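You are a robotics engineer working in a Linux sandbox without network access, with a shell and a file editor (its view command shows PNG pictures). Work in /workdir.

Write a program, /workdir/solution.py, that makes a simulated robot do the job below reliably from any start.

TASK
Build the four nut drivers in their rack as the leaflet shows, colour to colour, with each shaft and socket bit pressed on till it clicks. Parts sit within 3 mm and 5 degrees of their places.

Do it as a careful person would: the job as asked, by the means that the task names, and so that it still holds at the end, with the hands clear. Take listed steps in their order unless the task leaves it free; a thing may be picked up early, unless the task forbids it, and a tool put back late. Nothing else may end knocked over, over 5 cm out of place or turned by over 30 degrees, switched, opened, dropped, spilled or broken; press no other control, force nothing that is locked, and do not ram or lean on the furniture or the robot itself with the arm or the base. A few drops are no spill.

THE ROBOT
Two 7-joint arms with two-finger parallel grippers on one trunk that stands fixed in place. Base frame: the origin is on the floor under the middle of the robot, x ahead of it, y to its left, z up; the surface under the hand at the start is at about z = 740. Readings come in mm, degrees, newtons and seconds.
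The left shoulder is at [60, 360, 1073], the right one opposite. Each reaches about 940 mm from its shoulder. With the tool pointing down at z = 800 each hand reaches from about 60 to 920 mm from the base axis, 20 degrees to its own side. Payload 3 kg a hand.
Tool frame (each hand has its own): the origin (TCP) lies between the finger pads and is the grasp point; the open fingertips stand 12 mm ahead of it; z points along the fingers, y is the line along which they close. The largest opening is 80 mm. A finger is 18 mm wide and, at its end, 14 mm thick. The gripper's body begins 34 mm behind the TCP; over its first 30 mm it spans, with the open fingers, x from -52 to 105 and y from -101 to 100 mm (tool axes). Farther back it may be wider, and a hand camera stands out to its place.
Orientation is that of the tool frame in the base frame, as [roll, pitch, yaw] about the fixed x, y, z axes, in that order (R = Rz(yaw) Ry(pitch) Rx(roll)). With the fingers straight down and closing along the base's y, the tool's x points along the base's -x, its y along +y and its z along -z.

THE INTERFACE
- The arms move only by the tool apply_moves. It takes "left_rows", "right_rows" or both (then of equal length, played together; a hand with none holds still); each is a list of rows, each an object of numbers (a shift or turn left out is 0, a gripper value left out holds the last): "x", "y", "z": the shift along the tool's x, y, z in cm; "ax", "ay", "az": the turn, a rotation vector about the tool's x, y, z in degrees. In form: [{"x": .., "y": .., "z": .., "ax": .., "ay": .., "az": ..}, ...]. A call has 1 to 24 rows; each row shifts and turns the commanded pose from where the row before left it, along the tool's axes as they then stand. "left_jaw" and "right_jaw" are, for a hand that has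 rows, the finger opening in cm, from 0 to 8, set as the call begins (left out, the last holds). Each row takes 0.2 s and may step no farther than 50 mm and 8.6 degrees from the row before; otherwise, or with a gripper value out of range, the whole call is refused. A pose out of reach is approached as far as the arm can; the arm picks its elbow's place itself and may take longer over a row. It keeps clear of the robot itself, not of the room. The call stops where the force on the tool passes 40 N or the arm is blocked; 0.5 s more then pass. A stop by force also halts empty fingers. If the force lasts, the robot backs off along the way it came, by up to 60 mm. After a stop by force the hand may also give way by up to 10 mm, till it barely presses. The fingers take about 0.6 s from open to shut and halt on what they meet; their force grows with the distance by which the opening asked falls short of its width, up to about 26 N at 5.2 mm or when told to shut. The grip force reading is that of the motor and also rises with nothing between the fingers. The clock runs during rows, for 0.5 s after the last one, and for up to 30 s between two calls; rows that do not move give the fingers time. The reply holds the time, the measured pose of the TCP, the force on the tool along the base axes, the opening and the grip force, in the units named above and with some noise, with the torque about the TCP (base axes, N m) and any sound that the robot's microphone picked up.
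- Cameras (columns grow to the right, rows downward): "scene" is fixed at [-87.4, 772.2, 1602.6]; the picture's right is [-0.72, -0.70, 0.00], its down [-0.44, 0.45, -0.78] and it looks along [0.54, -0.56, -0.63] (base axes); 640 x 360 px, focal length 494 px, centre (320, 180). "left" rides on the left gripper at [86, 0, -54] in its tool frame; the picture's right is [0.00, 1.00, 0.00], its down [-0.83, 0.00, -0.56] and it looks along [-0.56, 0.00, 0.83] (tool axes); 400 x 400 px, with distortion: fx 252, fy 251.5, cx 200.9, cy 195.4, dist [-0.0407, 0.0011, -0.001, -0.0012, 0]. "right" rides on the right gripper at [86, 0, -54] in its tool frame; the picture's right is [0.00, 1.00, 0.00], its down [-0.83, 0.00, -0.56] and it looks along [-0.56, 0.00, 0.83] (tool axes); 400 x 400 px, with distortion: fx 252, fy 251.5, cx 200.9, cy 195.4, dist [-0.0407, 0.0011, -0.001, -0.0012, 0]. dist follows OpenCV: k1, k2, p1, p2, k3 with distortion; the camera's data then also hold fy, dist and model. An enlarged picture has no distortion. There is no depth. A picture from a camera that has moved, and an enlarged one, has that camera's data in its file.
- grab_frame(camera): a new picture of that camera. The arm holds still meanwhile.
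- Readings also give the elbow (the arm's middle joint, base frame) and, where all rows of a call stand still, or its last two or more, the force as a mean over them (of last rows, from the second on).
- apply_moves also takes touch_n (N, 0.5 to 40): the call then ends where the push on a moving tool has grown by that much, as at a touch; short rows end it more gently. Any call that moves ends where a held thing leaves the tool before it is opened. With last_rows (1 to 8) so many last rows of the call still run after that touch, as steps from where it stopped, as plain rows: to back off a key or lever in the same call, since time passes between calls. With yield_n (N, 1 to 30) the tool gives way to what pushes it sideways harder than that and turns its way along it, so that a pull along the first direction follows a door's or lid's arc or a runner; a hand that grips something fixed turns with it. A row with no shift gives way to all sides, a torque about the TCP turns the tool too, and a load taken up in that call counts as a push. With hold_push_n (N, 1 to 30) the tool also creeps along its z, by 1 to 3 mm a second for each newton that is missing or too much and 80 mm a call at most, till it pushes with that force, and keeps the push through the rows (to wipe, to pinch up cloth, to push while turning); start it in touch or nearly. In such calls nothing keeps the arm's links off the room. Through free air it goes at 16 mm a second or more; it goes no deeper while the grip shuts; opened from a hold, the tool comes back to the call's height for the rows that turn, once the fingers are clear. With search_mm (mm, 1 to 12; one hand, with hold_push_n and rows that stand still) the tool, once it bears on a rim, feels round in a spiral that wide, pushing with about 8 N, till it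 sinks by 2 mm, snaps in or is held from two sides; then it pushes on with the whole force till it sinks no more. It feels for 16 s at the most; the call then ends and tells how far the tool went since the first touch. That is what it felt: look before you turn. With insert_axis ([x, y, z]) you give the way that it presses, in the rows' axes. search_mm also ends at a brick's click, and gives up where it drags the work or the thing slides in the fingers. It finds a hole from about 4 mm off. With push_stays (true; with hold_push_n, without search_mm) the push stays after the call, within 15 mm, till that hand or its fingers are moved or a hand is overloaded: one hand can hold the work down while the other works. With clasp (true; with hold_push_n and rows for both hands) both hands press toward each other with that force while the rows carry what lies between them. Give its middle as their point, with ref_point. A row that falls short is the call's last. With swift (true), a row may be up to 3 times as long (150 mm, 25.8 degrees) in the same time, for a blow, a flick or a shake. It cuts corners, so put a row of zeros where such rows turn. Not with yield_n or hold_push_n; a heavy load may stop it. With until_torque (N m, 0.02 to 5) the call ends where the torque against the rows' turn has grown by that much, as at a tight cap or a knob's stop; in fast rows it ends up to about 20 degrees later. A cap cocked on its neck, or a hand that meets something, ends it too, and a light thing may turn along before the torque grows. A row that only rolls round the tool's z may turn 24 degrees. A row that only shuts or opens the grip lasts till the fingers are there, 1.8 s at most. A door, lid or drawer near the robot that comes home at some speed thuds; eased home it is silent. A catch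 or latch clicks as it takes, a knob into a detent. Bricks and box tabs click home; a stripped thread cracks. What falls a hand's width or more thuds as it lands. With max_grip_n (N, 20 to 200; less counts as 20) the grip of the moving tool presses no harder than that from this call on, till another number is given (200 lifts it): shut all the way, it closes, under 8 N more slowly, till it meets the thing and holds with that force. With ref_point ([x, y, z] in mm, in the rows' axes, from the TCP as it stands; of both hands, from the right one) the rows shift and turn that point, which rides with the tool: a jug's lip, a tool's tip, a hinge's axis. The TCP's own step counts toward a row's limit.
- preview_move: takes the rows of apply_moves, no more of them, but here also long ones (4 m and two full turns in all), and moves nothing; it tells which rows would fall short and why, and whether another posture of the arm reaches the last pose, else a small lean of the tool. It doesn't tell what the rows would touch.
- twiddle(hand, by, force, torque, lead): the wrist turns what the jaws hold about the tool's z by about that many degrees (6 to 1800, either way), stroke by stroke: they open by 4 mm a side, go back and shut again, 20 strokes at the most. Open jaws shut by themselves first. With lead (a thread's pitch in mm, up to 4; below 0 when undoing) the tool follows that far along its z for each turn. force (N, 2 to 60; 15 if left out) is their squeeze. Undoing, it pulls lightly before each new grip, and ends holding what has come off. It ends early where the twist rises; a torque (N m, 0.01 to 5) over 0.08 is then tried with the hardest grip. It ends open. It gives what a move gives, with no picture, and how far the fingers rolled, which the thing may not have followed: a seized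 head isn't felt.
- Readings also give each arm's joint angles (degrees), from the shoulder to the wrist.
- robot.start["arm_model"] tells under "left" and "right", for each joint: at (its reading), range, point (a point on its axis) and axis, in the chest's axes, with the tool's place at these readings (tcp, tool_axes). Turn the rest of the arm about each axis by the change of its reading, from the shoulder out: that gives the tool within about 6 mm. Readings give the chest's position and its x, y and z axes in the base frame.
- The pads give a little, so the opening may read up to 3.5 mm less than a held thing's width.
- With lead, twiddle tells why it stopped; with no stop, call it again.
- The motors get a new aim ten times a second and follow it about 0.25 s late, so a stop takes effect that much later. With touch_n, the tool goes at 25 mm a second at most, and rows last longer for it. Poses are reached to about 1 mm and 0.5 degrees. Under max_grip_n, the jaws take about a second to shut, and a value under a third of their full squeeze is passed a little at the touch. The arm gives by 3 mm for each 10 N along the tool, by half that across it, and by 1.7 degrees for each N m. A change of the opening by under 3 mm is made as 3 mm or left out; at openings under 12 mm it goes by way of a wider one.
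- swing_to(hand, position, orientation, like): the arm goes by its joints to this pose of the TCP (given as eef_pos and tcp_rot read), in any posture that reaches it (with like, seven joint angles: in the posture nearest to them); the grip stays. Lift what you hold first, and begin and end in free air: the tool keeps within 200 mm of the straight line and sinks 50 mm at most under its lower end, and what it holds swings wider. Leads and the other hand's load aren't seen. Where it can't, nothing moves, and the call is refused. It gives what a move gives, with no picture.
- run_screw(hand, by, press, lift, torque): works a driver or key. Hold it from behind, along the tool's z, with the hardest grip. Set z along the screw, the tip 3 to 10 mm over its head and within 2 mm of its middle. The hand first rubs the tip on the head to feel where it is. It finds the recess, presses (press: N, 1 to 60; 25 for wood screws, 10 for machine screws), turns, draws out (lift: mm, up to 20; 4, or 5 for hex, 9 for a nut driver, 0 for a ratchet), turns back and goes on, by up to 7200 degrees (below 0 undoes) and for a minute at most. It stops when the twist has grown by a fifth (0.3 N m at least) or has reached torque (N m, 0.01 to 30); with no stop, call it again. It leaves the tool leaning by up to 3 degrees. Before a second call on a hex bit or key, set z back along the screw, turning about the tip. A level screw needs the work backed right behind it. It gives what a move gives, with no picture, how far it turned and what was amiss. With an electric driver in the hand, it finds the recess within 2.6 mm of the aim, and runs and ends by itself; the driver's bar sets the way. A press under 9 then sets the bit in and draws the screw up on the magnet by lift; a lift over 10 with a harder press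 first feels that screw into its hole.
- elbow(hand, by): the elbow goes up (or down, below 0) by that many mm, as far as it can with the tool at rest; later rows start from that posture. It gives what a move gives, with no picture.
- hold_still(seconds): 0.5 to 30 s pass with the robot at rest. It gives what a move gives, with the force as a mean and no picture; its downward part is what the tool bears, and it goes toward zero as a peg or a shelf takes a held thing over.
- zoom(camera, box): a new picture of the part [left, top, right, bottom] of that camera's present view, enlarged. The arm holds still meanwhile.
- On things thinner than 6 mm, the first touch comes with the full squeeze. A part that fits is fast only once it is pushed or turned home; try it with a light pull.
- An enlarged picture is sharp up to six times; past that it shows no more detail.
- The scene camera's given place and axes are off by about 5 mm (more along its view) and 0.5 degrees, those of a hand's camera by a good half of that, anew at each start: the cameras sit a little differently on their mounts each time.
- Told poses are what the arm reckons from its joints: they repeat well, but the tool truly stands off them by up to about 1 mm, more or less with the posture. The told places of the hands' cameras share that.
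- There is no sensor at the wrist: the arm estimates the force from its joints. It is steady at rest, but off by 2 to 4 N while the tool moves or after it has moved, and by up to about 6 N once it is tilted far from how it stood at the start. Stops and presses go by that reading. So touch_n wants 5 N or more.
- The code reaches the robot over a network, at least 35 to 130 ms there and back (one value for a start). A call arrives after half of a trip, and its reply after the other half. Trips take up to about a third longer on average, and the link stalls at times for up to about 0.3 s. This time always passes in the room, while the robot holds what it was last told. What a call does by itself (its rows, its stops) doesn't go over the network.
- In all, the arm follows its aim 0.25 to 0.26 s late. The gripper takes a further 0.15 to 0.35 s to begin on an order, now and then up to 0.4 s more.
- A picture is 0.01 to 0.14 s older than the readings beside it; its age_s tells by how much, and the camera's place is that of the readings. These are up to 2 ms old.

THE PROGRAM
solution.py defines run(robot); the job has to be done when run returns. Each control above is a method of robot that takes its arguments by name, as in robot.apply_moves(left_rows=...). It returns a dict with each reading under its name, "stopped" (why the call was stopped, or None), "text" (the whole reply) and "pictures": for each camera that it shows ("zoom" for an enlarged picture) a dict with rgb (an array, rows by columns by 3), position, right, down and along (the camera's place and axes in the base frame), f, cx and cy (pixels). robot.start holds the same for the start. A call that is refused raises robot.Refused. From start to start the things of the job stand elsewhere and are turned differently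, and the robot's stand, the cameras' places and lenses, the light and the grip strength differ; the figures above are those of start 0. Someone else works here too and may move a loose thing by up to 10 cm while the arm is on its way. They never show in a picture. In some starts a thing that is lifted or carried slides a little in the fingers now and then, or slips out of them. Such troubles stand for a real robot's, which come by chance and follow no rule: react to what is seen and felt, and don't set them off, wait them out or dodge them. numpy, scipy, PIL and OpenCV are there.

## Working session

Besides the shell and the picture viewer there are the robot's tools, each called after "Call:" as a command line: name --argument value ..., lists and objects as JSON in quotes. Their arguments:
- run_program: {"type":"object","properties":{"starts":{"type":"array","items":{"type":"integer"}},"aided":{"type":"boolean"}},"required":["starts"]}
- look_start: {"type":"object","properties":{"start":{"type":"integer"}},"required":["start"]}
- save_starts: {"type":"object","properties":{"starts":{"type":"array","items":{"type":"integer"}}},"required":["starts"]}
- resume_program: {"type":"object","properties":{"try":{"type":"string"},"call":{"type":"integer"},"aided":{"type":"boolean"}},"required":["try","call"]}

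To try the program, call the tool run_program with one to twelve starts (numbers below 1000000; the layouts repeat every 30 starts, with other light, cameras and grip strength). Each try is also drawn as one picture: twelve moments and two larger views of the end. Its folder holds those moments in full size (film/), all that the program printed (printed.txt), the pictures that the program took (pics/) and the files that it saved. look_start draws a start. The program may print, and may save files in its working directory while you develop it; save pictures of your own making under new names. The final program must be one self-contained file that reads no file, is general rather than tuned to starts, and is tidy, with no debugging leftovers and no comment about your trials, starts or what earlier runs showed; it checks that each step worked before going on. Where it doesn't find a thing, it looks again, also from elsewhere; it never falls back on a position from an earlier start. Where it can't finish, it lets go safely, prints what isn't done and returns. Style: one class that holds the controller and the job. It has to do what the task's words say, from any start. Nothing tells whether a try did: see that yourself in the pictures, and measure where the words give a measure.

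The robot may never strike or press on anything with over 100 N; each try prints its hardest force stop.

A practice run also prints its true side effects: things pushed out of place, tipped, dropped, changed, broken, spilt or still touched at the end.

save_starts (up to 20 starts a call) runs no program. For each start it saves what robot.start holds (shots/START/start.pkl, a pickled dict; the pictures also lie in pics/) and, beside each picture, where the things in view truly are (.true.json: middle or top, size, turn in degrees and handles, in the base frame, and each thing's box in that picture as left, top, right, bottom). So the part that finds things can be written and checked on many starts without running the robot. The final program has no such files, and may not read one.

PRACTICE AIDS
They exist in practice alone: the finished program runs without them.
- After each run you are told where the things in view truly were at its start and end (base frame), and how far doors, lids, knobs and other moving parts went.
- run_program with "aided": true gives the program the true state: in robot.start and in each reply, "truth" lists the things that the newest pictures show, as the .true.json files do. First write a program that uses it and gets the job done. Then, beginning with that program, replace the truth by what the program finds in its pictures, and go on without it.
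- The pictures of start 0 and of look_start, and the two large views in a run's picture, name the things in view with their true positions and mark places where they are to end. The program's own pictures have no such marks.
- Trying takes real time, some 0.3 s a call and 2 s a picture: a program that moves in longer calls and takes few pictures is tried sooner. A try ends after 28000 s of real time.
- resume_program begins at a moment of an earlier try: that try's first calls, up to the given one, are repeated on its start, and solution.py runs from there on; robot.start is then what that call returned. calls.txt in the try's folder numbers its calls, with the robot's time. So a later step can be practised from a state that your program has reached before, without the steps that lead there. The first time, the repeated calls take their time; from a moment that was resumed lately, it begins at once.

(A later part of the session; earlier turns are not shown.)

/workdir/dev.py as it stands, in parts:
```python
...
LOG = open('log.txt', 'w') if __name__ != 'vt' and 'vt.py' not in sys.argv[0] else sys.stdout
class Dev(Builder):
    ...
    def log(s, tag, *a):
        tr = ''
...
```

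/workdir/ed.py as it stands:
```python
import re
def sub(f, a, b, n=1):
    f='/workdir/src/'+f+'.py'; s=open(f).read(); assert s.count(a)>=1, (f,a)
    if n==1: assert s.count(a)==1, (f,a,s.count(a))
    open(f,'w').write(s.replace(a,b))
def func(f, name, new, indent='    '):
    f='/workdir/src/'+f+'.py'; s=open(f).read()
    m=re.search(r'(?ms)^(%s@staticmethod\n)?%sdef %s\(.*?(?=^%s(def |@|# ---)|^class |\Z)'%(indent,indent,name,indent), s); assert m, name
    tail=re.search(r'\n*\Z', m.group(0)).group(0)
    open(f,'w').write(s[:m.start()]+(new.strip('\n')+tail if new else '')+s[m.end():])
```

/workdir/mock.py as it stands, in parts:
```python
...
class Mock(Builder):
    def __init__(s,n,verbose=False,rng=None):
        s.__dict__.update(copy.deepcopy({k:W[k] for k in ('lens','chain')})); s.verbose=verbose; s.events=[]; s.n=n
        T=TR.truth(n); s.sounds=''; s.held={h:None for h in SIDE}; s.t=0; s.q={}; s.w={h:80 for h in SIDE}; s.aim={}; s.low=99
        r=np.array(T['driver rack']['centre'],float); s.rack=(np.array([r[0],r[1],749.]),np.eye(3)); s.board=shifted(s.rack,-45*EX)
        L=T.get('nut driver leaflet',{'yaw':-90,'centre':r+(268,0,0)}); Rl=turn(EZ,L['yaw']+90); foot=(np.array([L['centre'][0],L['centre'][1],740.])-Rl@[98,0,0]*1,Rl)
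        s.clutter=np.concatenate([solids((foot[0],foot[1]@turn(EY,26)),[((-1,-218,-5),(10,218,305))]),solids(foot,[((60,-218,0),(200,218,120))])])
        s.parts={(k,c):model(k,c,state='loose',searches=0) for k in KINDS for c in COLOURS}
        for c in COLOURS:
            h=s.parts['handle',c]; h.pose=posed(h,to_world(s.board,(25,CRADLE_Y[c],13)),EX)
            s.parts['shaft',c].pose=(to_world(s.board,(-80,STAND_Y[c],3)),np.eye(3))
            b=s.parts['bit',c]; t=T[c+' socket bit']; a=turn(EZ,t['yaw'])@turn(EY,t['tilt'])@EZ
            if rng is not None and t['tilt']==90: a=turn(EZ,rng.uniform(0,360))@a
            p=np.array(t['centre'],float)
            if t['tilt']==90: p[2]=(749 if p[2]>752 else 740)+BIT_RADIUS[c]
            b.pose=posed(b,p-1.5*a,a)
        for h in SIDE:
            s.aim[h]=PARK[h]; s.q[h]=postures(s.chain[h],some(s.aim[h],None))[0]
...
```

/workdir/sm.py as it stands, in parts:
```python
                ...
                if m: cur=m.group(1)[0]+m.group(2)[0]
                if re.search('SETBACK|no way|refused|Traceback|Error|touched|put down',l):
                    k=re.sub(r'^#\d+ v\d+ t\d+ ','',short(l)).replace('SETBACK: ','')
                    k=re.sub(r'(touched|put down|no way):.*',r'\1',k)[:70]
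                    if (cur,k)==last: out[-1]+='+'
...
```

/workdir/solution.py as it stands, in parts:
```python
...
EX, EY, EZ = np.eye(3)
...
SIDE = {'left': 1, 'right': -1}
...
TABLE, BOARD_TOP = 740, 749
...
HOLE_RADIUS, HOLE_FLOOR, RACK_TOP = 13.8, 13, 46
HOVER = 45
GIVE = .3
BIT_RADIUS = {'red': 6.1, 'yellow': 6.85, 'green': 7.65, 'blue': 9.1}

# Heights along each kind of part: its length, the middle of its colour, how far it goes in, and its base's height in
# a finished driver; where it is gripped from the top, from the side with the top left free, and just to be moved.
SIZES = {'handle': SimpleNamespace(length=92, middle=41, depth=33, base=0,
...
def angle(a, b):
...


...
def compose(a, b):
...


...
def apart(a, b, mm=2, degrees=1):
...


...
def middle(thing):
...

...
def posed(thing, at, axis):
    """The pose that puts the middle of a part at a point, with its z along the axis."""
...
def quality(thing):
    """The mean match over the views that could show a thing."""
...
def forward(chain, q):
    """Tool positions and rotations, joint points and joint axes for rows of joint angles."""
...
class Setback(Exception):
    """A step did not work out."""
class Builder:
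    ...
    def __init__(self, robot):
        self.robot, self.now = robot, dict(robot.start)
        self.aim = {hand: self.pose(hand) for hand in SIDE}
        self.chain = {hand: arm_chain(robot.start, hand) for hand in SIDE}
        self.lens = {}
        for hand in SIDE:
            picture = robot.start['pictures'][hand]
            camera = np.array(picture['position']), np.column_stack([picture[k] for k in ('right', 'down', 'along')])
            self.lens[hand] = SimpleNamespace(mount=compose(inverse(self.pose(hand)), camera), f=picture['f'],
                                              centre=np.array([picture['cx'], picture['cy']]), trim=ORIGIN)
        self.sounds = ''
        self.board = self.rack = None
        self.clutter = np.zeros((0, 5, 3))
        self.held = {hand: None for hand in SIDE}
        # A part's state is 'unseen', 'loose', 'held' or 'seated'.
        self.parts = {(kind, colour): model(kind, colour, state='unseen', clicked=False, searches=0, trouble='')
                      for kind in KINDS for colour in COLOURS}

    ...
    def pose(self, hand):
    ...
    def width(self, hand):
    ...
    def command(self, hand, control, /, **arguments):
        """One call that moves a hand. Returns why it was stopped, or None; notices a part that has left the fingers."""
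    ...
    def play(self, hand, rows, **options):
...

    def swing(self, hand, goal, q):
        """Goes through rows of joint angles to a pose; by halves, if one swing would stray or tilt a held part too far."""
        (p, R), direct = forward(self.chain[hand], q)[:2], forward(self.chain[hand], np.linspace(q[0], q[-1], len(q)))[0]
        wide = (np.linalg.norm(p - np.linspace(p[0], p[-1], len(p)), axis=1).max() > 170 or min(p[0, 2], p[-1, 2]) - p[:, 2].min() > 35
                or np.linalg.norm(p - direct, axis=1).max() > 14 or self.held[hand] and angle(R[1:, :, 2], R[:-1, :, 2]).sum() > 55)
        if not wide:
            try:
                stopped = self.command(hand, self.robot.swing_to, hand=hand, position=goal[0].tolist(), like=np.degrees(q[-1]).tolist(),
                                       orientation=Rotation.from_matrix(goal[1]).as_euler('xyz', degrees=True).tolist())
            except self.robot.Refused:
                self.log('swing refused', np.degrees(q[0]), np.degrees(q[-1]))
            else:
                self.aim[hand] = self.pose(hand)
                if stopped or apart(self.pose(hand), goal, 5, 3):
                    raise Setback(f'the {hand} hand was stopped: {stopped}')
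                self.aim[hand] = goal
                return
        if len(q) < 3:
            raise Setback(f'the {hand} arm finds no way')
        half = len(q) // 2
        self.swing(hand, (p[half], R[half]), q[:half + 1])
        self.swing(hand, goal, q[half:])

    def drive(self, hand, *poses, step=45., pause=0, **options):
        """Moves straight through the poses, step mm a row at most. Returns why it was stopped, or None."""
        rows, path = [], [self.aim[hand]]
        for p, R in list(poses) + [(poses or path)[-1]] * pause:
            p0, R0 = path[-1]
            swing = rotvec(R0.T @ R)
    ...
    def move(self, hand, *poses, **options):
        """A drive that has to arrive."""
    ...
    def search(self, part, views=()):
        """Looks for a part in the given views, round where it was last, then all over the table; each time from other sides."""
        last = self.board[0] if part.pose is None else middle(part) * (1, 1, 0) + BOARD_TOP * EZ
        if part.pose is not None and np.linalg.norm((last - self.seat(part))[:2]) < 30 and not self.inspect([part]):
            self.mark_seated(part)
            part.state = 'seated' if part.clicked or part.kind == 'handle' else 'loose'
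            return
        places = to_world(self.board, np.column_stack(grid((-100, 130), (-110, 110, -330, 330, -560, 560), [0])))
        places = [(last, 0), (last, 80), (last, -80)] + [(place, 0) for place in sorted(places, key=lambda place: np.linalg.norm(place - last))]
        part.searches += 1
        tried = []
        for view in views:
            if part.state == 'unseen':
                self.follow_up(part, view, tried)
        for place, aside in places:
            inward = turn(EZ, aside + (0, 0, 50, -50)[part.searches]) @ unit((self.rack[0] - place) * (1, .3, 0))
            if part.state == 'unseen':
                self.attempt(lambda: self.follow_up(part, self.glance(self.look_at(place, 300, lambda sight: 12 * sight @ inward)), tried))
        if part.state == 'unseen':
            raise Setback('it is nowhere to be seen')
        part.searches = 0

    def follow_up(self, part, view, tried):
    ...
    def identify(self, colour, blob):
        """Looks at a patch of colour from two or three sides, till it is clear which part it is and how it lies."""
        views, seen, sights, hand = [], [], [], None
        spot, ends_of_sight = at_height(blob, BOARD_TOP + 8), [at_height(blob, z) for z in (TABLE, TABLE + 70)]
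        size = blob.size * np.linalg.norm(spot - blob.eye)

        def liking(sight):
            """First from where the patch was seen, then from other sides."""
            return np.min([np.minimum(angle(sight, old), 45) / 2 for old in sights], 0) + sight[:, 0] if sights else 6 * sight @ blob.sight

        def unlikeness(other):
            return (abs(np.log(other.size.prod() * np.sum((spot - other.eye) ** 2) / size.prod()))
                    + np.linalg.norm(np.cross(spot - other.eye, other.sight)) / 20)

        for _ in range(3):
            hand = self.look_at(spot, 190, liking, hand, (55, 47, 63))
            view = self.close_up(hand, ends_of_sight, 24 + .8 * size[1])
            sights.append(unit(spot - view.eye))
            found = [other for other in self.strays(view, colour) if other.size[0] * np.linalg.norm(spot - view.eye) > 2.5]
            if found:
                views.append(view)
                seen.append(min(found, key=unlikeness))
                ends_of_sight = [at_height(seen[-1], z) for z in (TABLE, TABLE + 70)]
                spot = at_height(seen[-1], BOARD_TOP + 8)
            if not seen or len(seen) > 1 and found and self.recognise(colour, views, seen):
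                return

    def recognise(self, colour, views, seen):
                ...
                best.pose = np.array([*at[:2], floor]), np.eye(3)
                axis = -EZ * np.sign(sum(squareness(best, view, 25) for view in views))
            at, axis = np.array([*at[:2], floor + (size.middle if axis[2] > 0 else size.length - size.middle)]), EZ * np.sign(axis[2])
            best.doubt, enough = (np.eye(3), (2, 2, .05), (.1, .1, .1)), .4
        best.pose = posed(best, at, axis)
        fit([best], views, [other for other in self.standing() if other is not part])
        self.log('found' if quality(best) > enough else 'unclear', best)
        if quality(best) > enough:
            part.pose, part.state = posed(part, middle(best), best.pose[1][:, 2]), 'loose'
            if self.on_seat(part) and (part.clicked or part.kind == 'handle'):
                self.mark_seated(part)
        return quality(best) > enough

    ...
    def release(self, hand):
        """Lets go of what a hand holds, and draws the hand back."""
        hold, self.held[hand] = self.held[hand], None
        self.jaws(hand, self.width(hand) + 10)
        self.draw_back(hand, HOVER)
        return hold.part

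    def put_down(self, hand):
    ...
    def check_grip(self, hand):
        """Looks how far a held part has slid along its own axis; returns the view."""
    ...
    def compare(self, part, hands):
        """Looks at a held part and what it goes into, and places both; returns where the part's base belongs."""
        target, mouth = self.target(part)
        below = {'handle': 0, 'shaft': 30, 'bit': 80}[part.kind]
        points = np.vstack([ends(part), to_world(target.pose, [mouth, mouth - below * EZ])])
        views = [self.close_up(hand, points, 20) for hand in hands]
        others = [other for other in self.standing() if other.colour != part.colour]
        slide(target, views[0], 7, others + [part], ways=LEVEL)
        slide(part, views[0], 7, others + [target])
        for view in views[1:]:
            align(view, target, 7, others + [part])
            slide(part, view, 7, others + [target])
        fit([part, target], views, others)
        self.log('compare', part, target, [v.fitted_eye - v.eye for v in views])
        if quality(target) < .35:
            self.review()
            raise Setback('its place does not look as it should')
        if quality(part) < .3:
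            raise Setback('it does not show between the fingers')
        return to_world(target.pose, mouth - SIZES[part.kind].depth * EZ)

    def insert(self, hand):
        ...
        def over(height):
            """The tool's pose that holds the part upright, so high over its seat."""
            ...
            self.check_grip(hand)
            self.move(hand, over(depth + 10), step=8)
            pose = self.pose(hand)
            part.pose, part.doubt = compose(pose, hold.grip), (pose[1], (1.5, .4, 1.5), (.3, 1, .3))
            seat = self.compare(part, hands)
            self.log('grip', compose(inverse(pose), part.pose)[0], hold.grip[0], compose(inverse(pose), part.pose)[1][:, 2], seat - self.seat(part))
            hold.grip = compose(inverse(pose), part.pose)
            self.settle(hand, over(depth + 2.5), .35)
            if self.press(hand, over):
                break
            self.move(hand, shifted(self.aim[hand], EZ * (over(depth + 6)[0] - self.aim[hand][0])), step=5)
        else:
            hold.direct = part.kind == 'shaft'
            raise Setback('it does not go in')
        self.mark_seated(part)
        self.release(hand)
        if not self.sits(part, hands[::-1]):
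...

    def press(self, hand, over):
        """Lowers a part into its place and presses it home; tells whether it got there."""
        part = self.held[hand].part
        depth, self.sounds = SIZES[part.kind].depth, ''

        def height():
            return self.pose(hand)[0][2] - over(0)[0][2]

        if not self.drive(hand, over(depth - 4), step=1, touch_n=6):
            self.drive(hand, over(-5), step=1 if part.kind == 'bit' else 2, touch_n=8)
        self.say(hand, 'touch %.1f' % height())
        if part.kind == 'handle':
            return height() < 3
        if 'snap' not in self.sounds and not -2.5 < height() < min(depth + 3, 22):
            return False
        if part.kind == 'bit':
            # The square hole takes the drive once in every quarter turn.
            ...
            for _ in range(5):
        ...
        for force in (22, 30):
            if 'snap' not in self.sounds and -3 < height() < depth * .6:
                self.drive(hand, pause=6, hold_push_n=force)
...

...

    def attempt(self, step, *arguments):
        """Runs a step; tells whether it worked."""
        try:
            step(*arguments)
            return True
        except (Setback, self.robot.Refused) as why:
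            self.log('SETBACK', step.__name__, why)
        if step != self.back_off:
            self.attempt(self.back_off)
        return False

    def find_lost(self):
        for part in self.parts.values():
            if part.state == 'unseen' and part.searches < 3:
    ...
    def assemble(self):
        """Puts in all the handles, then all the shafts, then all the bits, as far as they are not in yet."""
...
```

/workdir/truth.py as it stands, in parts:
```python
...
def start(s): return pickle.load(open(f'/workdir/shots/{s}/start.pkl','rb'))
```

```bash
cd /workdir && cat > /tmp/e.py <<'E'
from ed import *
sub('a_geom', "HOVER = 45\nGIVE = .3\n", "")
sub('a_geom', "\n# Heights along each kind", """
HOVER = 45  # how far a hand stays back from a grasp before and after it
GIVE = .45  # how far an arm gives for each N that it pushes with

# Heights along each kind""")
func('d_base', 'swing', '''    def swing(self, hand, goal, q):
        """Goes through rows of joint angles to a pose; by halves, if one swing would stray or tilt a part too far."""
        chain, n = self.chain[hand], len(q)
        (p, R), direct = forward(chain, q)[:2], forward(chain, np.linspace(q[0], q[-1], n))[0]
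        wide = (np.linalg.norm(p - np.linspace(p[0], p[-1], n), axis=1).max() > 170
                or min(p[0, 2], p[-1, 2]) - p[:, 2].min() > 35 or np.linalg.norm(p - direct, axis=1).max() > 14
                or self.held[hand] and angle(R[1:, :, 2], R[:-1, :, 2]).sum() > 55)
        if wide or not self.swing_once(hand, goal, q[-1]):
            if n < 3:
                raise Setback(f'the {hand} arm finds no way')
            self.swing(hand, (p[n // 2], R[n // 2]), q[:n // 2 + 1])
            self.swing(hand, goal, q[n // 2:])

    def swing_once(self, hand, goal, q):
        """One swing to a pose in a given posture; tells whether the robot took it on."""
        turned = Rotation.from_matrix(goal[1]).as_euler('xyz', degrees=True)
        try:
            stopped = self.command(hand, self.robot.swing_to, hand=hand, position=goal[0].tolist(),
                                   orientation=turned.tolist(), like=np.degrees(q).tolist())
        except self.robot.Refused:
            self.log('swing refused', np.degrees(q))
            return False
        self.aim[hand] = self.pose(hand)
        if stopped or apart(self.pose(hand), goal, 5, 3):
            raise Setback(f'the {hand} hand was stopped: {stopped or "it fell short"}')
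        self.aim[hand] = goal
        return True
''')
sub('d_base', "searches=0, trouble='')", "searches=0)")
sub('f_find', """            raise Setback('it is nowhere to be seen')
        part.searches = 0
""", """            raise Setback('it is nowhere to be seen')
""")
sub('f_find', "part.pose, part.state = posed(part, middle(best), best.pose[1][:, 2]), 'loose'", "part.pose, part.state, part.searches = posed(part, middle(best), best.pose[1][:, 2]), 'loose', 0")
sub('g_job', """        for _ in range(3):
            self.check_grip(hand)
            self.move(hand, over(depth + 10), step=8)""", """        for highest in (depth + .3, depth + 3, depth + 3):
            self.check_grip(hand)
            self.move(hand, over(depth + 10), step=8)""")
sub('g_job', "if self.press(hand, over):", "if self.press(hand, over, min(highest, 22)):")
sub('g_job', '''    def press(self, hand, over):
        """Lowers a part into its place and presses it home; tells whether it got there."""''', '''    def press(self, hand, over, highest):
        """Lowers a part into its place and presses it home; tells whether it got there.

        A part that touches above the highest height stands on the rim, and is not pressed."""''')
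sub('g_job', "not -2.5 < height() < min(depth + 3, 22):", "not -2.5 < height() < highest:")
sub('g_job', "if 'snap' not in self.sounds and -3 < height() < depth * .6:", "if (2 if 'snap' in self.sounds else -3) < height() < depth * .6:")
sub('g_job', """        if quality(part) < .3:
            raise Setback('it does not show between the fingers')
        return to_world""", """        if quality(part) < .3:
            self.held[hands[0]].direct = part.kind == 'shaft'
            raise Setback('it does not show between the fingers')
        return to_world""")
func('g_job', 'attempt', '''    def attempt(self, step, *arguments):
        """Runs a step; tells whether it worked. If not, says why and gets the hands clear."""
        try:
            step(*arguments)
            return True
        except Exception as why:
            self.log('SETBACK', step.__name__, why, '' if isinstance(why, Setback) else 'Error ' + traceback.format_exc())
            about = [f' with the {c} {k}' for (k, c), part in self.parts.items() if arguments and arguments[0] is part]
            print(f'Setback{"".join(about)}: {why}.')
        if step != self.back_off:
            self.attempt(self.back_off)
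        return False
''')
func('g_job', 'work', '''    def let_go(self, hand):
        """The last way to empty a hand: straight down till the part or the fingers rest on something, then open."""
        part, (p, R) = self.held[hand].part, self.aim[hand]
        self.drive(hand, (p * (1, 1, 0) + TABLE * EZ, R), step=5, touch_n=8)
        part.pose, part.state = compose(self.pose(hand), self.held[hand].grip), 'unseen'
        self.release(hand)

    def work(self):
        """Does the whole job, ends with empty hands well clear of it, and says what is not done."""
        if any(self.attempt(self.survey) for _ in range(3)):
            for _ in range(3):
                self.assemble()
                self.attempt(self.review)
                if all(part.state == 'seated' for part in self.parts.values()):
                    break
        for hand in SIDE:
            if self.held[hand]:
                self.attempt(self.let_go, hand)
        for hand in SIDE:
            self.attempt(self.park, hand)
        missing = [f'the {colour} {kind}' for (kind, colour), part in self.parts.items() if part.state != 'seated']
        print(f'Not in place: {", ".join(missing)}.' if missing else 'All four nut drivers are built in their rack.')
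''')
sub('g_job', "        return hold.part\n", "")
sub('g_job', "hold, self.held[hand] = self.held[hand], None", "self.held[hand] = None")
E
PYTHONPATH=. python /tmp/e.py; grep -n "release(" src/*.py; cat > x6.py <<'E'


class Dropper(Dev):
    """Dev harness: drops parts at random moments of a carry."""
    def __init__(s, robot):
        super().__init__(robot)
        s.rng = np.random.default_rng(int(abs(robot.start['left_eef_pos'][0] * 1000 + robot.start['right_eef_pos'][1] * 77)) + SEED); s.inside = False; s.drops = 0
    def drop(s, hand):
        s.drops += 1
        s.log('DROP', s.held[hand].part, hand, s.pose(hand))
        s.robot.apply_moves(**{hand + '_rows': [{'x': 0.}], hand + '_jaw': (s.width(hand) + 5) / 10})
        s.play(hand, [{'x': 0.}], **{hand + '_jaw': 0.})
    def swing(s, hand, goal, q):
        if s.inside: return super().swing(hand, goal, q)
        s.inside = True
        try:
            if s.held[hand] and s.drops < 7 and s.rng.random() < .2:
                k = s.rng.integers(0, len(q))
                p, R = forward(s.chain[hand], q)[:2]
                if k: super().swing(hand, (p[k], R[k]), q[:k + 1])
                s.drop(hand)
                q = q[k:] if k < len(q) - 1 else q[[-1, -1]]
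            super().swing(hand, goal, q)
        finally: s.inside = False
SEED = 1
def run(robot):
    d = Dropper(robot)
    try: d.work()
    except Exception: traceback.print_exc(file=LOG); traceback.print_exc()
    print('drops', d.drops, 't', d.now['t'], 'cpu', time.process_time())
E
cat > mk.sh <<'E'
#!/bin/bash
# dev build: setbacks go to log.txt only
cat src/*.py dev.py $1 | grep -v "print(f'Setback" > solution.py
python -c "import ast;ast.parse(open('solution.py').read())"
E
./mk.sh x6.py; sed -i "s/'SETBACK|no way/'DROP|shove:|SETBACK|no way/; s/(touched|put down|no way):/(touched|put down|no way|DROP|shove):/" sm.py
```

```text
src/g_job.py:129:    def release(self, hand):
src/g_job.py:163:        self.release(hand)
src/g_job.py:294:        self.release(giver)
src/g_job.py:383:        self.release(hand)
src/g_job.py:513:        self.release(hand)
```

Call:
run_program --starts '[60,63,66,67,70,71,74,75,76,77,78,80]' --aided true

```text
start 60: the program ran to its end; ended at 1340 s after 867 calls; force stops 0; side effects: none; picture: runs/028_start60/film.png
truly, at the start (base frame, mm): red driver handle middle [630.0, -245.0, 762.0], turned -90.0 degrees; yellow driver handle middle [630.0, 240.0, 762.0], turned -90.0 degrees; green driver handle middle [630.0, -180.0, 762.0], turned -90.0 degrees; blue driver handle middle [630.0, 305.0, 762.0], turned -90.0 degrees; red driver shaft middle [520.0, 190.0, 800.0], turned -90.0 degrees; red socket bit middle [504.0, -227.0, 755.0], turned 94.0 degrees; yellow driver shaft middle [520.0, 90.0, 800.0], turned -90.0 degrees; yellow socket bit middle [592.0, -312.0, 747.0], turned 107.0 degrees; green driver shaft middle [520.0, 240.0, 800.0], turned -90.0 degrees; green socket bit middle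 [695.0, -311.0, 748.0], turned 158.0 degrees; blue driver shaft middle [520.0, 140.0, 800.0], turned -90.0 degrees; blue socket bit middle [505.0, 42.0, 758.0], turned -104.0 degrees; driver rack middle [645.0, 30.0, 772.0], turned -90.0 degrees; driver board middle [600.0, 30.0, 762.0], turned -90.0 degrees; nut driver leaflet middle [902.0, 92.0, 873.0], turned -93.0 degrees
truly, at the end (base frame, mm): red driver handle middle [645.0, 125.0, 808.0], turned -63.0 degrees; yellow driver handle middle [646.0, 62.0, 808.0], turned 68.0 degrees; green driver handle middle [645.0, -1.0, 808.0], turned 150.0 degrees; blue driver handle middle [646.0, -66.0, 808.0], turned 63.0 degrees; red driver shaft middle [645.0, 125.0, 870.0], turned -60.0 degrees; red socket bit middle [645.0, 125.0, 923.0], turned 125.0 degrees; yellow driver shaft middle [646.0, 62.0, 870.0], turned 159.0 degrees; yellow socket bit middle [646.0, 62.0, 923.0], turned 76.0 degrees; green driver shaft middle [645.0, -1.0, 870.0], turned -75.0 degrees; green socket bit middle [631.0, -85.0, 807.0], turned -127.0 degrees; blue driver shaft middle [646.0, -66.0, 870.0], turned -119.0 degrees; blue socket bit middle [646.0, -66.0, 923.0], turned -120.0 degrees
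Not in place: the green bit.
drops 7 t 1340.4 cpu 113.112361999

start 63: the program ran to its end; ended at 1164 s after 751 calls; force stops 0; side effects: none; picture: runs/028_start63/film.png
truly, at the start (base frame, mm): red driver handle middle [530.0, -345.0, 762.0], turned -90.0 degrees; yellow driver handle middle [530.0, 140.0, 762.0], turned -90.0 degrees; green driver handle middle [530.0, -280.0, 762.0], turned -90.0 degrees; blue driver handle middle [530.0, 205.0, 762.0], turned -90.0 degrees; red driver shaft middle [420.0, 90.0, 800.0], turned -90.0 degrees; red socket bit middle [343.0, -7.0, 746.0], turned -158.0 degrees; yellow driver shaft middle [420.0, -10.0, 800.0], turned -90.0 degrees; yellow socket bit middle [398.0, -309.0, 756.0], turned 23.0 degrees; green driver shaft middle [420.0, 140.0, 800.0], turned -90.0 degrees; green socket bit middle [470.0, -131.0, 757.0], turned -23.0 degrees; blue driver shaft middle [420.0, 40.0, 800.0], turned -90.0 degrees; blue socket bit middle [363.0, -135.0, 749.0], turned 106.0 degrees; driver rack middle [545.0, -70.0, 772.0], turned -90.0 degrees; nut driver leaflet middle [746.0, -61.0, 873.0], turned -87.0 degrees; driver board middle [500.0, -70.0, 762.0], turned -90.0 degrees; yellow t-shirt middle [773.0, -521.0, 772.0], its own corners (two of the hem, then the upper outer ends) [[694.0, -525.0, 741.0], [766.0, -517.0, 741.0], [822.0, -619.0, 741.0], [718.0, -444.0, 741.0]], the middle of its top edge [857.0, -543.0, 745.0], 20% lying open
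truly, at the end (base frame, mm): red driver handle middle [545.0, 25.0, 808.0], turned 79.0 degrees; yellow driver handle middle [545.0, -38.0, 808.0], turned -119.0 degrees; green driver handle middle [545.0, -103.0, 808.0], turned -3.0 degrees; blue driver handle middle [545.0, -165.0, 808.0], turned -119.0 degrees; red driver shaft middle [545.0, 25.0, 870.0], turned -24.0 degrees; red socket bit middle [545.0, 25.0, 923.0], turned -23.0 degrees; yellow driver shaft middle [545.0, -38.0, 870.0], turned -155.0 degrees; yellow socket bit middle [545.0, -38.0, 923.0], turned -147.0 degrees; green driver shaft middle [545.0, -103.0, 870.0], turned 79.0 degrees; green socket bit middle [545.0, -103.0, 923.0], turned 168.0 degrees; blue driver shaft middle [545.0, -165.0, 870.0], turned -133.0 degrees; blue socket bit middle [545.0, -165.0, 923.0], turned 147.0 degrees
All four nut drivers are built in their rack.
drops 4 t 1164.0 cpu 166.104007509

start 66: the program ran to its end; ended at 1295 s after 853 calls; force stops 0; side effects: none; picture: runs/028_start66/film.png
truly, at the start (base frame, mm): red driver handle middle [530.0, -295.0, 762.0], turned -90.0 degrees; yellow driver handle middle [530.0, 190.0, 762.0], turned -90.0 degrees; green driver handle middle [530.0, -230.0, 762.0], turned -90.0 degrees; blue driver handle middle [530.0, 255.0, 762.0], turned -90.0 degrees; red driver shaft middle [420.0, 140.0, 800.0], turned -90.0 degrees; red socket bit middle [618.0, 96.0, 755.0], turned -74.0 degrees; yellow driver shaft middle [420.0, 40.0, 800.0], turned -90.0 degrees; yellow socket bit middle [555.0, -347.0, 751.0], turned -88.0 degrees; green driver shaft middle [420.0, 190.0, 800.0], turned -90.0 degrees; green socket bit middle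 [365.0, 117.0, 748.0], turned 159.0 degrees; blue driver shaft middle [420.0, 90.0, 800.0], turned -90.0 degrees; blue socket bit middle [453.0, -99.0, 758.0], turned -104.0 degrees; driver rack middle [545.0, -20.0, 772.0], turned -90.0 degrees; driver board middle [500.0, -20.0, 762.0], turned -90.0 degrees; nut driver leaflet middle [811.0, -21.0, 873.0], turned -92.0 degrees; yellow t-shirt middle [773.0, -470.0, 772.0], its own corners (two of the hem, then the upper outer ends) [[694.0, -475.0, 741.0], [766.0, -466.0, 741.0], [822.0, -569.0, 741.0], [719.0, -394.0, 741.0]], the middle of its top edge [857.0, -493.0, 745.0], 20% lying open
truly, at the end (base frame, mm): red driver handle middle [547.0, 76.0, 808.0], turned -9.0 degrees; yellow driver handle middle [546.0, 12.0, 808.0], turned 61.0 degrees; green driver handle middle [545.0, -52.0, 808.0], turned 152.0 degrees; blue driver handle middle [546.0, -116.0, 808.0], turned -121.0 degrees; red driver shaft middle [547.0, 76.0, 870.0], turned 124.0 degrees; red socket bit middle [547.0, 76.0, 923.0], turned 44.0 degrees; yellow driver shaft middle [546.0, 12.0, 870.0], turned -64.0 degrees; yellow socket bit middle [546.0, 12.0, 923.0], turned 124.0 degrees; green driver shaft middle [545.0, -52.0, 870.0], turned 76.0 degrees; green socket bit middle [545.0, -52.0, 923.0], turned -101.0 degrees; blue driver shaft middle [546.0, -116.0, 870.0], turned -135.0 degrees; blue socket bit middle [539.0, -137.0, 807.0], turned -139.0 degrees; new gear middle [640.0, -750.0, 767.0], turned -90.0 degrees
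Not in place: the blue bit.
drops 6 t 1294.8 cpu 163.03538307

start 67: the program ran to its end; ended at 1881 s after 1157 calls; force stops 0; side effects: none; picture: runs/028_start67/film.png
truly, at the start (base frame, mm): red driver handle middle [530.0, -245.0, 762.0], turned -90.0 degrees; yellow driver handle middle [530.0, 240.0, 762.0], turned -90.0 degrees; green driver handle middle [530.0, -180.0, 762.0], turned -90.0 degrees; blue driver handle middle [530.0, 305.0, 762.0], turned -90.0 degrees; red driver shaft middle [420.0, 190.0, 800.0], turned -90.0 degrees; red socket bit middle [390.0, -136.0, 755.0], turned -4.0 degrees; yellow driver shaft middle [420.0, 90.0, 800.0], turned -90.0 degrees; yellow socket bit middle [335.0, 114.0, 747.0], turned 144.0 degrees; green driver shaft middle [420.0, 240.0, 800.0], turned -90.0 degrees; green socket bit middle [684.0, -246.0, 748.0], turned -9.0 degrees; blue driver shaft middle [420.0, 140.0, 800.0], turned -90.0 degrees; blue socket bit middle [539.0, -304.0, 749.0], turned -53.0 degrees; nut driver leaflet middle [795.0, 164.0, 873.0], turned -72.0 degrees; driver rack middle [545.0, 30.0, 772.0], turned -90.0 degrees; driver board middle [500.0, 30.0, 762.0], turned -90.0 degrees; yellow t-shirt middle [773.0, -421.0, 772.0], its own corners (two of the hem, then the upper outer ends) [[694.0, -425.0, 741.0], [766.0, -417.0, 741.0], [822.0, -519.0, 741.0], [718.0, -344.0, 741.0]], the middle of its top edge [857.0, -443.0, 745.0], 20% lying open
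truly, at the end (base frame, mm): red driver handle middle [546.0, 125.0, 808.0], turned 76.0 degrees; yellow driver handle middle [546.0, 62.0, 808.0], turned 42.0 degrees; green driver handle middle [545.0, -2.0, 808.0], turned -30.0 degrees; blue driver handle middle [546.0, -66.0, 808.0], turned -110.0 degrees; red driver shaft middle [546.0, 125.0, 870.0], turned 74.0 degrees; red socket bit middle [437.0, 62.0, 755.0], turned -57.0 degrees; yellow driver shaft middle [546.0, 62.0, 870.0], turned -59.0 degrees; yellow socket bit middle [546.0, 62.0, 923.0], turned -142.0 degrees; green driver shaft middle [545.0, -2.0, 870.0], turned 74.0 degrees; green socket bit middle [545.0, -2.0, 923.0], turned 166.0 degrees; blue driver shaft middle [546.0, -66.0, 870.0], turned -20.0 degrees; blue socket bit middle [546.0, -66.0, 923.0], turned -113.0 degrees; new gear middle [640.0, -700.0, 767.0], turned -90.0 degrees
Not in place: the red bit.
drops 4 t 1881.1 cpu 223.990703941

start 70: the program ran to its end; ended at 1799 s after 1149 calls; force stops 0; side effects: nd tip3 on the floor; picture: runs/028_start70/film.png
truly, at the start (base frame, mm): red driver handle middle [580.0, -295.0, 762.0], turned -90.0 degrees; yellow driver handle middle [580.0, 190.0, 762.0], turned -90.0 degrees; green driver handle middle [580.0, -230.0, 762.0], turned -90.0 degrees; blue driver handle middle [580.0, 255.0, 762.0], turned -90.0 degrees; red driver shaft middle [470.0, 140.0, 800.0], turned -90.0 degrees; red socket bit middle [419.0, -34.0, 751.0], turned 179.0 degrees; yellow driver shaft middle [470.0, 40.0, 800.0], turned -90.0 degrees; yellow socket bit middle [659.0, -160.0, 756.0], turned 14.0 degrees; green driver shaft middle [470.0, 190.0, 800.0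], turned -90.0 degrees; green socket bit middle [489.0, -219.0, 757.0], turned 88.0 degrees; blue driver shaft middle [470.0, 90.0, 800.0], turned -90.0 degrees; blue socket bit middle [468.0, -252.0, 758.0], turned 32.0 degrees; driver rack middle [595.0, -20.0, 772.0], turned -90.0 degrees; nut driver leaflet middle [842.0, 76.0, 873.0], turned -79.0 degrees; driver board middle [550.0, -20.0, 762.0], turned -90.0 degrees; yellow t-shirt middle [823.0, -470.0, 772.0], its own corners (two of the hem, then the upper outer ends) [[744.0, -475.0, 741.0], [816.0, -466.0, 741.0], [872.0, -569.0, 741.0], [769.0, -393.0, 741.0]], the middle of its top edge [907.0, -493.0, 745.0], 20% lying open
truly, at the end (base frame, mm): red driver handle middle [596.0, 76.0, 808.0], turned 152.0 degrees; yellow driver handle middle [598.0, 29.0, 841.0], turned 86.0 degrees; green driver handle middle [595.0, -53.0, 808.0], turned 49.0 degrees; blue driver handle middle [595.0, -116.0, 808.0], turned 60.0 degrees; red driver shaft middle [596.0, 76.0, 870.0], turned -62.0 degrees; red socket bit middle [596.0, 76.0, 923.0], turned -54.0 degrees; yellow driver shaft middle [499.0, 56.0, 755.0], turned -13.0 degrees; yellow socket bit middle [659.0, -160.0, 756.0], turned 14.0 degrees; green driver shaft middle [595.0, -53.0, 870.0], turned -31.0 degrees; green socket bit middle [595.0, -53.0, 923.0], turned 156.0 degrees; blue driver shaft middle [595.0, -116.0, 870.0], turned -143.0 degrees; blue socket bit middle [232.0, -273.0, 9.0], turned 173.0 degrees
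Not in place: the yellow shaft, the yellow bit, the blue bit.
drops 7 t 1799.3 cpu 204.860228522

start 71: the program ran to its end; ended at 1225 s after 814 calls; force stops 0; side effects: none; picture: runs/028_start71/film.png
truly, at the start (base frame, mm): red driver handle middle [480.0, -345.0, 762.0], turned -90.0 degrees; yellow driver handle middle [480.0, 140.0, 762.0], turned -90.0 degrees; green driver handle middle [480.0, -280.0, 762.0], turned -90.0 degrees; blue driver handle middle [480.0, 205.0, 762.0], turned -90.0 degrees; red driver shaft middle [370.0, 90.0, 800.0], turned -90.0 degrees; red socket bit middle [567.0, -120.0, 755.0], turned 33.0 degrees; yellow driver shaft middle [370.0, -10.0, 800.0], turned -90.0 degrees; yellow socket bit middle [340.0, 38.0, 756.0], turned -155.0 degrees; green driver shaft middle [370.0, 140.0, 800.0], turned -90.0 degrees; green socket bit middle [362.0, -74.0, 757.0], turned -25.0 degrees; blue driver shaft middle [370.0, 40.0, 800.0], turned -90.0 degrees; blue socket bit middle [404.0, 88.0, 758.0], turned 6.0 degrees; nut driver leaflet middle [726.0, 35.0, 873.0], turned -96.0 degrees; yellow t-shirt middle [723.0, -521.0, 772.0], its own corners (two of the hem, then the upper outer ends) [[644.0, -525.0, 741.0], [716.0, -517.0, 741.0], [772.0, -619.0, 741.0], [668.0, -444.0, 741.0]], the middle of its top edge [807.0, -543.0, 745.0], 20% lying open; driver rack middle [495.0, -70.0, 772.0], turned -90.0 degrees; driver board middle [450.0, -70.0, 762.0], turned -90.0 degrees
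truly, at the end (base frame, mm): red driver handle middle [496.0, 27.0, 808.0], turned 172.0 degrees; yellow driver handle middle [495.0, -38.0, 808.0], turned -116.0 degrees; green driver handle middle [495.0, -101.0, 808.0], turned 162.0 degrees; blue driver handle middle [496.0, -166.0, 808.0], turned 69.0 degrees; red driver shaft middle [496.0, 27.0, 870.0], turned 129.0 degrees; red socket bit middle [496.0, 27.0, 923.0], turned 126.0 degrees; yellow driver shaft middle [495.0, -38.0, 870.0], turned -154.0 degrees; yellow socket bit middle [495.0, -38.0, 923.0], turned 34.0 degrees; green driver shaft middle [495.0, -101.0, 870.0], turned 94.0 degrees; green socket bit middle [495.0, -101.0, 923.0], turned -78.0 degrees; blue driver shaft middle [496.0, -166.0, 870.0], turned -120.0 degrees; blue socket bit middle [496.0, -166.0, 923.0], turned -113.0 degrees; new gear middle [590.0, -800.0, 767.0], turned -90.0 degrees; yellow t-shirt middle [723.0, -521.0, 772.0], its own corners (two of the hem, then the upper outer ends) [[644.0, -525.0, 741.0], [716.0, -517.0, 741.0], [772.0, -619.0, 741.0], [668.0, -444.0, 741.0]], the middle of its top edge [807.0, -543.0, 745.0], 20% lying open
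All four nut drivers are built in their rack.
drops 3 t 1225.3 cpu 167.668437199

start 74: the program ran to its end; ended at 1378 s after 900 calls; force stops 0; side effects: none; picture: runs/028_start74/film.png
truly, at the start (base frame, mm): red driver handle middle [480.0, -245.0, 762.0], turned -90.0 degrees; yellow driver handle middle [480.0, 240.0, 762.0], turned -90.0 degrees; green driver handle middle [480.0, -180.0, 762.0], turned -90.0 degrees; blue driver handle middle [480.0, 305.0, 762.0], turned -90.0 degrees; red driver shaft middle [370.0, 190.0, 800.0], turned -90.0 degrees; red socket bit middle [293.0, 269.0, 746.0], turned 165.0 degrees; yellow driver shaft middle [370.0, 90.0, 800.0], turned -90.0 degrees; yellow socket bit middle [338.0, -126.0, 756.0], turned 173.0 degrees; green driver shaft middle [370.0, 240.0, 800.0], turned -90.0 degrees; green socket bit middle [499.0, -140.0, 757.0], turned 68.0 degrees; blue driver shaft middle [370.0, 140.0, 800.0], turned -90.0 degrees; blue socket bit middle [350.0, -210.0, 758.0], turned 73.0 degrees; driver rack middle [495.0, 30.0, 772.0], turned -90.0 degrees; nut driver leaflet middle [737.0, 28.0, 873.0], turned -77.0 degrees; driver board middle [450.0, 30.0, 762.0], turned -90.0 degrees; yellow t-shirt middle [723.0, -421.0, 772.0], its own corners (two of the hem, then the upper outer ends) [[644.0, -425.0, 741.0], [716.0, -417.0, 741.0], [772.0, -519.0, 741.0], [668.0, -344.0, 741.0]], the middle of its top edge [807.0, -443.0, 745.0], 20% lying open
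truly, at the end (base frame, mm): red driver handle middle [495.0, 126.0, 808.0], turned -2.0 degrees; yellow driver handle middle [496.0, 62.0, 808.0], turned 122.0 degrees; green driver handle middle [495.0, -2.0, 808.0], turned 156.0 degrees; blue driver handle middle [496.0, -66.0, 808.0], turned -157.0 degrees; red driver shaft middle [495.0, 126.0, 870.0], turned 122.0 degrees; red socket bit middle [495.0, 126.0, 923.0], turned -50.0 degrees; yellow driver shaft middle [496.0, 62.0, 870.0], turned 78.0 degrees; yellow socket bit middle [496.0, 62.0, 923.0], turned 176.0 degrees; green driver shaft middle [495.0, -2.0, 870.0], turned 85.0 degrees; green socket bit middle [495.0, -2.0, 923.0], turned 93.0 degrees; blue driver shaft middle [496.0, -66.0, 870.0], turned -142.0 degrees; blue socket bit middle [496.0, -66.0, 923.0], turned 138.0 degrees; new gear middle [590.0, -700.0, 767.0], turned -90.0 degrees
All four nut drivers are built in their rack.
drops 7 t 1377.8 cpu 126.48435492

start 75: the program ran to its end; ended at 1130 s after 725 calls; force stops 0; side effects: none; picture: runs/028_start75/film.png
truly, at the start (base frame, mm): red driver handle middle [480.0, -295.0, 762.0], turned -90.0 degrees; yellow driver handle middle [480.0, 190.0, 762.0], turned -90.0 degrees; green driver handle middle [480.0, -230.0, 762.0], turned -90.0 degrees; blue driver handle middle [480.0, 255.0, 762.0], turned -90.0 degrees; red driver shaft middle [370.0, 140.0, 800.0], turned -90.0 degrees; red socket bit middle [296.0, 110.0, 746.0], turned 53.0 degrees; yellow driver shaft middle [370.0, 40.0, 800.0], turned -90.0 degrees; green driver shaft middle [370.0, 190.0, 800.0], turned -90.0 degrees; green socket bit middle [580.0, -182.0, 752.0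], turned -17.0 degrees; blue driver shaft middle [370.0, 90.0, 800.0], turned -90.0 degrees; blue socket bit middle [504.0, -381.0, 749.0], turned -108.0 degrees; nut driver leaflet middle [738.0, 90.0, 873.0], turned -79.0 degrees; driver rack middle [495.0, -20.0, 772.0], turned -90.0 degrees; yellow t-shirt middle [723.0, -470.0, 772.0], its own corners (two of the hem, then the upper outer ends) [[644.0, -475.0, 741.0], [716.0, -466.0, 741.0], [772.0, -569.0, 741.0], [669.0, -394.0, 741.0]], the middle of its top edge [807.0, -493.0, 745.0], 20% lying open; driver board middle [450.0, -20.0, 762.0], turned -90.0 degrees
truly, at the end (base frame, mm): red driver handle middle [495.0, 76.0, 808.0], turned 99.0 degrees; yellow driver handle middle [496.0, 12.0, 808.0], turned -117.0 degrees; green driver handle middle [495.0, -52.0, 808.0], turned 152.0 degrees; blue driver handle middle [495.0, -116.0, 808.0], turned 88.0 degrees; red driver shaft middle [495.0, 76.0, 870.0], turned 75.0 degrees; red socket bit middle [495.0, 76.0, 923.0], turned -104.0 degrees; yellow driver shaft middle [496.0, 12.0, 870.0], turned -62.0 degrees; yellow socket bit middle [496.0, 12.0, 923.0], turned 21.0 degrees; green driver shaft middle [495.0, -52.0, 870.0], turned 77.0 degrees; green socket bit middle [495.0, -52.0, 923.0], turned -95.0 degrees; blue driver shaft middle [495.0, -116.0, 870.0], turned -45.0 degrees; blue socket bit middle [495.0, -116.0, 923.0], turned -134.0 degrees; new gear middle [590.0, -750.0, 767.0], turned -90.0 degrees; yellow t-shirt middle [723.0, -470.0, 772.0], its own corners (two of the hem, then the upper outer ends) [[644.0, -475.0, 741.0], [716.0, -466.0, 741.0], [772.0, -569.0, 741.0], [669.0, -394.0, 741.0]], the middle of its top edge [807.0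, -493.0, 745.0], 20% lying open
All four nut drivers are built in their rack.
drops 5 t 1129.6 cpu 105.224114706

start 76: the program ran to its end; ended at 1357 s after 806 calls; force stops 0; side effects: none; picture: runs/028_start76/film.png
truly, at the start (base frame, mm): red driver handle middle [630.0, -195.0, 762.0], turned -90.0 degrees; yellow driver handle middle [630.0, 290.0, 762.0], turned -90.0 degrees; green driver handle middle [630.0, -130.0, 762.0], turned -90.0 degrees; blue driver handle middle [630.0, 355.0, 762.0], turned -90.0 degrees; red driver shaft middle [520.0, 240.0, 800.0], turned -90.0 degrees; red socket bit middle [757.0, 128.0, 746.0], turned -173.0 degrees; yellow driver shaft middle [520.0, 140.0, 800.0], turned -90.0 degrees; yellow socket bit middle [556.0, -142.0, 756.0], turned 36.0 degrees; green driver shaft middle [520.0, 290.0, 800.0], turned -90.0 degrees; green socket bit middle [446.0, 303.0, 748.0], turned 56.0 degrees; blue driver shaft middle [520.0, 190.0, 800.0], turned -90.0 degrees; blue socket bit middle [455.0, -190.0, 749.0], turned 104.0 degrees; driver rack middle [645.0, 80.0, 772.0], turned -90.0 degrees; driver board middle [600.0, 80.0, 762.0], turned -90.0 degrees
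truly, at the end (base frame, mm): red driver handle middle [645.0, 176.0, 808.0], turned 149.0 degrees; yellow driver handle middle [646.0, 111.0, 808.0], turned -100.0 degrees; green driver handle middle [645.0, 48.0, 808.0], turned -26.0 degrees; blue driver handle middle [646.0, -15.0, 808.0], turned 75.0 degrees; red driver shaft middle [645.0, 176.0, 870.0], turned -71.0 degrees; yellow driver shaft middle [646.0, 111.0, 870.0], turned -14.0 degrees; yellow socket bit middle [646.0, 111.0, 923.0], turned -99.0 degrees; green driver shaft middle [645.0, 48.0, 870.0], turned -44.0 degrees; green socket bit middle [645.0, 48.0, 923.0], turned -48.0 degrees; blue driver shaft middle [646.0, -15.0, 870.0], turned -135.0 degrees; blue socket bit middle [581.0, 121.0, 761.0], turned 144.0 degrees
Not in place: the red bit, the blue bit.
drops 4 t 1357.0 cpu 444.095119922

start 77: the program ran to its end; ended at 1054 s after 661 calls; force stops 0; side effects: none; picture: runs/028_start77/film.png
truly, at the start (base frame, mm): red driver handle middle [630.0, -345.0, 762.0], turned -90.0 degrees; yellow driver handle middle [630.0, 140.0, 762.0], turned -90.0 degrees; green driver handle middle [630.0, -280.0, 762.0], turned -90.0 degrees; blue driver handle middle [630.0, 205.0, 762.0], turned -90.0 degrees; red driver shaft middle [520.0, 90.0, 800.0], turned -90.0 degrees; red socket bit middle [501.0, -238.0, 755.0], turned -120.0 degrees; yellow driver shaft middle [520.0, -10.0, 800.0], turned -90.0 degrees; yellow socket bit middle [578.0, -113.0, 756.0], turned -7.0 degrees; green driver shaft middle [520.0, 140.0, 800.0], turned -90.0 degrees; green socket bit middle [572.0, -158.0, 757.0], turned -82.0 degrees; blue driver shaft middle [520.0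, 40.0, 800.0], turned -90.0 degrees; blue socket bit middle [731.0, -10.0, 754.0], turned 3.0 degrees; driver board middle [600.0, -70.0, 762.0], turned -90.0 degrees; driver rack middle [645.0, -70.0, 772.0], turned -90.0 degrees; nut driver leaflet middle [870.0, -70.0, 873.0], turned -93.0 degrees
truly, at the end (base frame, mm): red driver handle middle [646.0, 25.0, 808.0], turned -13.0 degrees; yellow driver handle middle [740.0, -37.0, 753.0], turned -169.0 degrees; green driver handle middle [645.0, -102.0, 808.0], turned -73.0 degrees; blue driver handle middle [645.0, -165.0, 808.0], turned 59.0 degrees; red driver shaft middle [646.0, 25.0, 870.0], turned -31.0 degrees; red socket bit middle [646.0, 25.0, 923.0], turned 63.0 degrees; yellow driver shaft middle [520.0, -10.0, 800.0], turned -90.0 degrees; yellow socket bit middle [578.0, -113.0, 756.0], turned -7.0 degrees; green driver shaft middle [645.0, -102.0, 870.0], turned -74.0 degrees; green socket bit middle [645.0, -102.0, 923.0], turned -79.0 degrees; blue driver shaft middle [645.0, -165.0, 870.0], turned -72.0 degrees; blue socket bit middle [763.0, -23.0, 749.0], turned -152.0 degrees
Not in place: the yellow handle, the yellow shaft, the yellow bit, the blue bit.
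drops 6 t 1054.3 cpu 294.661028469

start 78: the program ran to its end; ended at 1322 s after 809 calls; force stops 0; side effects: none; picture: runs/028_start78/film.png
truly, at the start (base frame, mm): red driver handle middle [530.0, -295.0, 762.0], turned -90.0 degrees; yellow driver handle middle [530.0, 190.0, 762.0], turned -90.0 degrees; green driver handle middle [530.0, -230.0, 762.0], turned -90.0 degrees; blue driver handle middle [530.0, 255.0, 762.0], turned -90.0 degrees; red driver shaft middle [420.0, 140.0, 800.0], turned -90.0 degrees; red socket bit middle [654.0, -393.0, 746.0], turned 123.0 degrees; yellow driver shaft middle [420.0, 40.0, 800.0], turned -90.0 degrees; yellow socket bit middle [526.0, -356.0, 747.0], turned -20.0 degrees; green driver shaft middle [420.0, 190.0, 800.0], turned -90.0 degrees; green socket bit middle [461.0, -77.0, 757.0], turned -63.0 degrees; blue driver shaft middle [420.0, 90.0, 800.0], turned -90.0 degrees; blue socket bit middle [430.0, -320.0, 758.0], turned 23.0 degrees; nut driver leaflet middle [765.0, 17.0, 873.0], turned -82.0 degrees; yellow t-shirt middle [773.0, -471.0, 772.0], its own corners (two of the hem, then the upper outer ends) [[694.0, -475.0, 741.0], [766.0, -467.0, 741.0], [822.0, -569.0, 741.0], [718.0, -394.0, 741.0]], the middle of its top edge [857.0, -493.0, 745.0], 20% lying open; driver rack middle [545.0, -20.0, 772.0], turned -90.0 degrees; driver board middle [500.0, -20.0, 762.0], turned -90.0 degrees
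truly, at the end (base frame, mm): red driver handle middle [545.0, 76.0, 808.0], turned -28.0 degrees; yellow driver handle middle [545.0, 12.0, 808.0], turned 60.0 degrees; green driver handle middle [545.0, -52.0, 808.0], turned -28.0 degrees; blue driver handle middle [546.0, -117.0, 808.0], turned 77.0 degrees; red driver shaft middle [545.0, 76.0, 870.0], turned 75.0 degrees; red socket bit middle [672.0, -393.0, 746.0], turned 22.0 degrees; yellow driver shaft middle [545.0, 12.0, 870.0], turned -73.0 degrees; yellow socket bit middle [545.0, 12.0, 923.0], turned -73.0 degrees; green driver shaft middle [545.0, -52.0, 870.0], turned 80.0 degrees; green socket bit middle [545.0, -52.0, 923.0], turned -13.0 degrees; blue driver shaft middle [546.0, -117.0, 870.0], turned -94.0 degrees; blue socket bit middle [546.0, -117.0, 923.0], turned -8.0 degrees; new gear middle [640.0, -750.0, 767.0], turned -90.0 degrees
Not in place: the red bit.
drops 4 t 1322.1 cpu 300.434394459

start 80: the program ran to its end; ended at 1567 s after 967 calls; force stops 0; side effects: none; picture: runs/028_start80/film.png
truly, at the start (base frame, mm): red driver handle middle [530.0, -395.0, 762.0], turned -90.0 degrees; yellow driver handle middle [530.0, 90.0, 762.0], turned -90.0 degrees; green driver handle middle [530.0, -330.0, 762.0], turned -90.0 degrees; blue driver handle middle [530.0, 155.0, 762.0], turned -90.0 degrees; red driver shaft middle [420.0, 40.0, 800.0], turned -90.0 degrees; red socket bit middle [551.0, -486.0, 746.0], turned -172.0 degrees; yellow driver shaft middle [420.0, -60.0, 800.0], turned -90.0 degrees; yellow socket bit middle [389.0, -14.0, 756.0], turned 76.0 degrees; green driver shaft middle [420.0, 90.0, 800.0], turned -90.0 degrees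; green socket bit middle [343.0, 20.0, 748.0], turned 81.0 degrees; blue driver shaft middle [420.0, -10.0, 800.0], turned -90.0 degrees; blue socket bit middle [366.0, -277.0, 749.0], turned 175.0 degrees; nut driver leaflet middle [770.0, -26.0, 873.0], turned -85.0 degrees; driver rack middle [545.0, -120.0, 772.0], turned -90.0 degrees; driver board middle [500.0, -120.0, 762.0], turned -90.0 degrees; yellow t-shirt middle [773.0, -570.0, 772.0], its own corners (two of the hem, then the upper outer ends) [[694.0, -575.0, 741.0], [766.0, -566.0, 741.0], [822.0, -669.0, 741.0], [719.0, -494.0, 741.0]], the middle of its top edge [857.0, -593.0, 745.0], 20% lying open
truly, at the end (base frame, mm): red driver handle middle [545.0, -23.0, 808.0], turned -15.0 degrees; green driver handle middle [544.0, -152.0, 808.0], turned -20.0 degrees; blue driver handle middle [544.0, -216.0, 808.0], turned -42.0 degrees; red driver shaft middle [545.0, -23.0, 870.0], turned -42.0 degrees; yellow driver shaft middle [418.0, -58.0, 800.0], turned -88.0 degrees; yellow socket bit middle [389.0, -13.0, 756.0], turned -6.0 degrees; green driver shaft middle [544.0, -152.0, 870.0], turned -51.0 degrees; green socket bit middle [544.0, -152.0, 923.0], turned 129.0 degrees; blue driver shaft middle [544.0, -216.0, 870.0], turned -40.0 degrees; blue socket bit middle [544.0, -216.0, 923.0], turned 148.0 degrees
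Not in place: the yellow shaft, the yellow bit.
drops 7 t 1566.8 cpu 283.216470626
```

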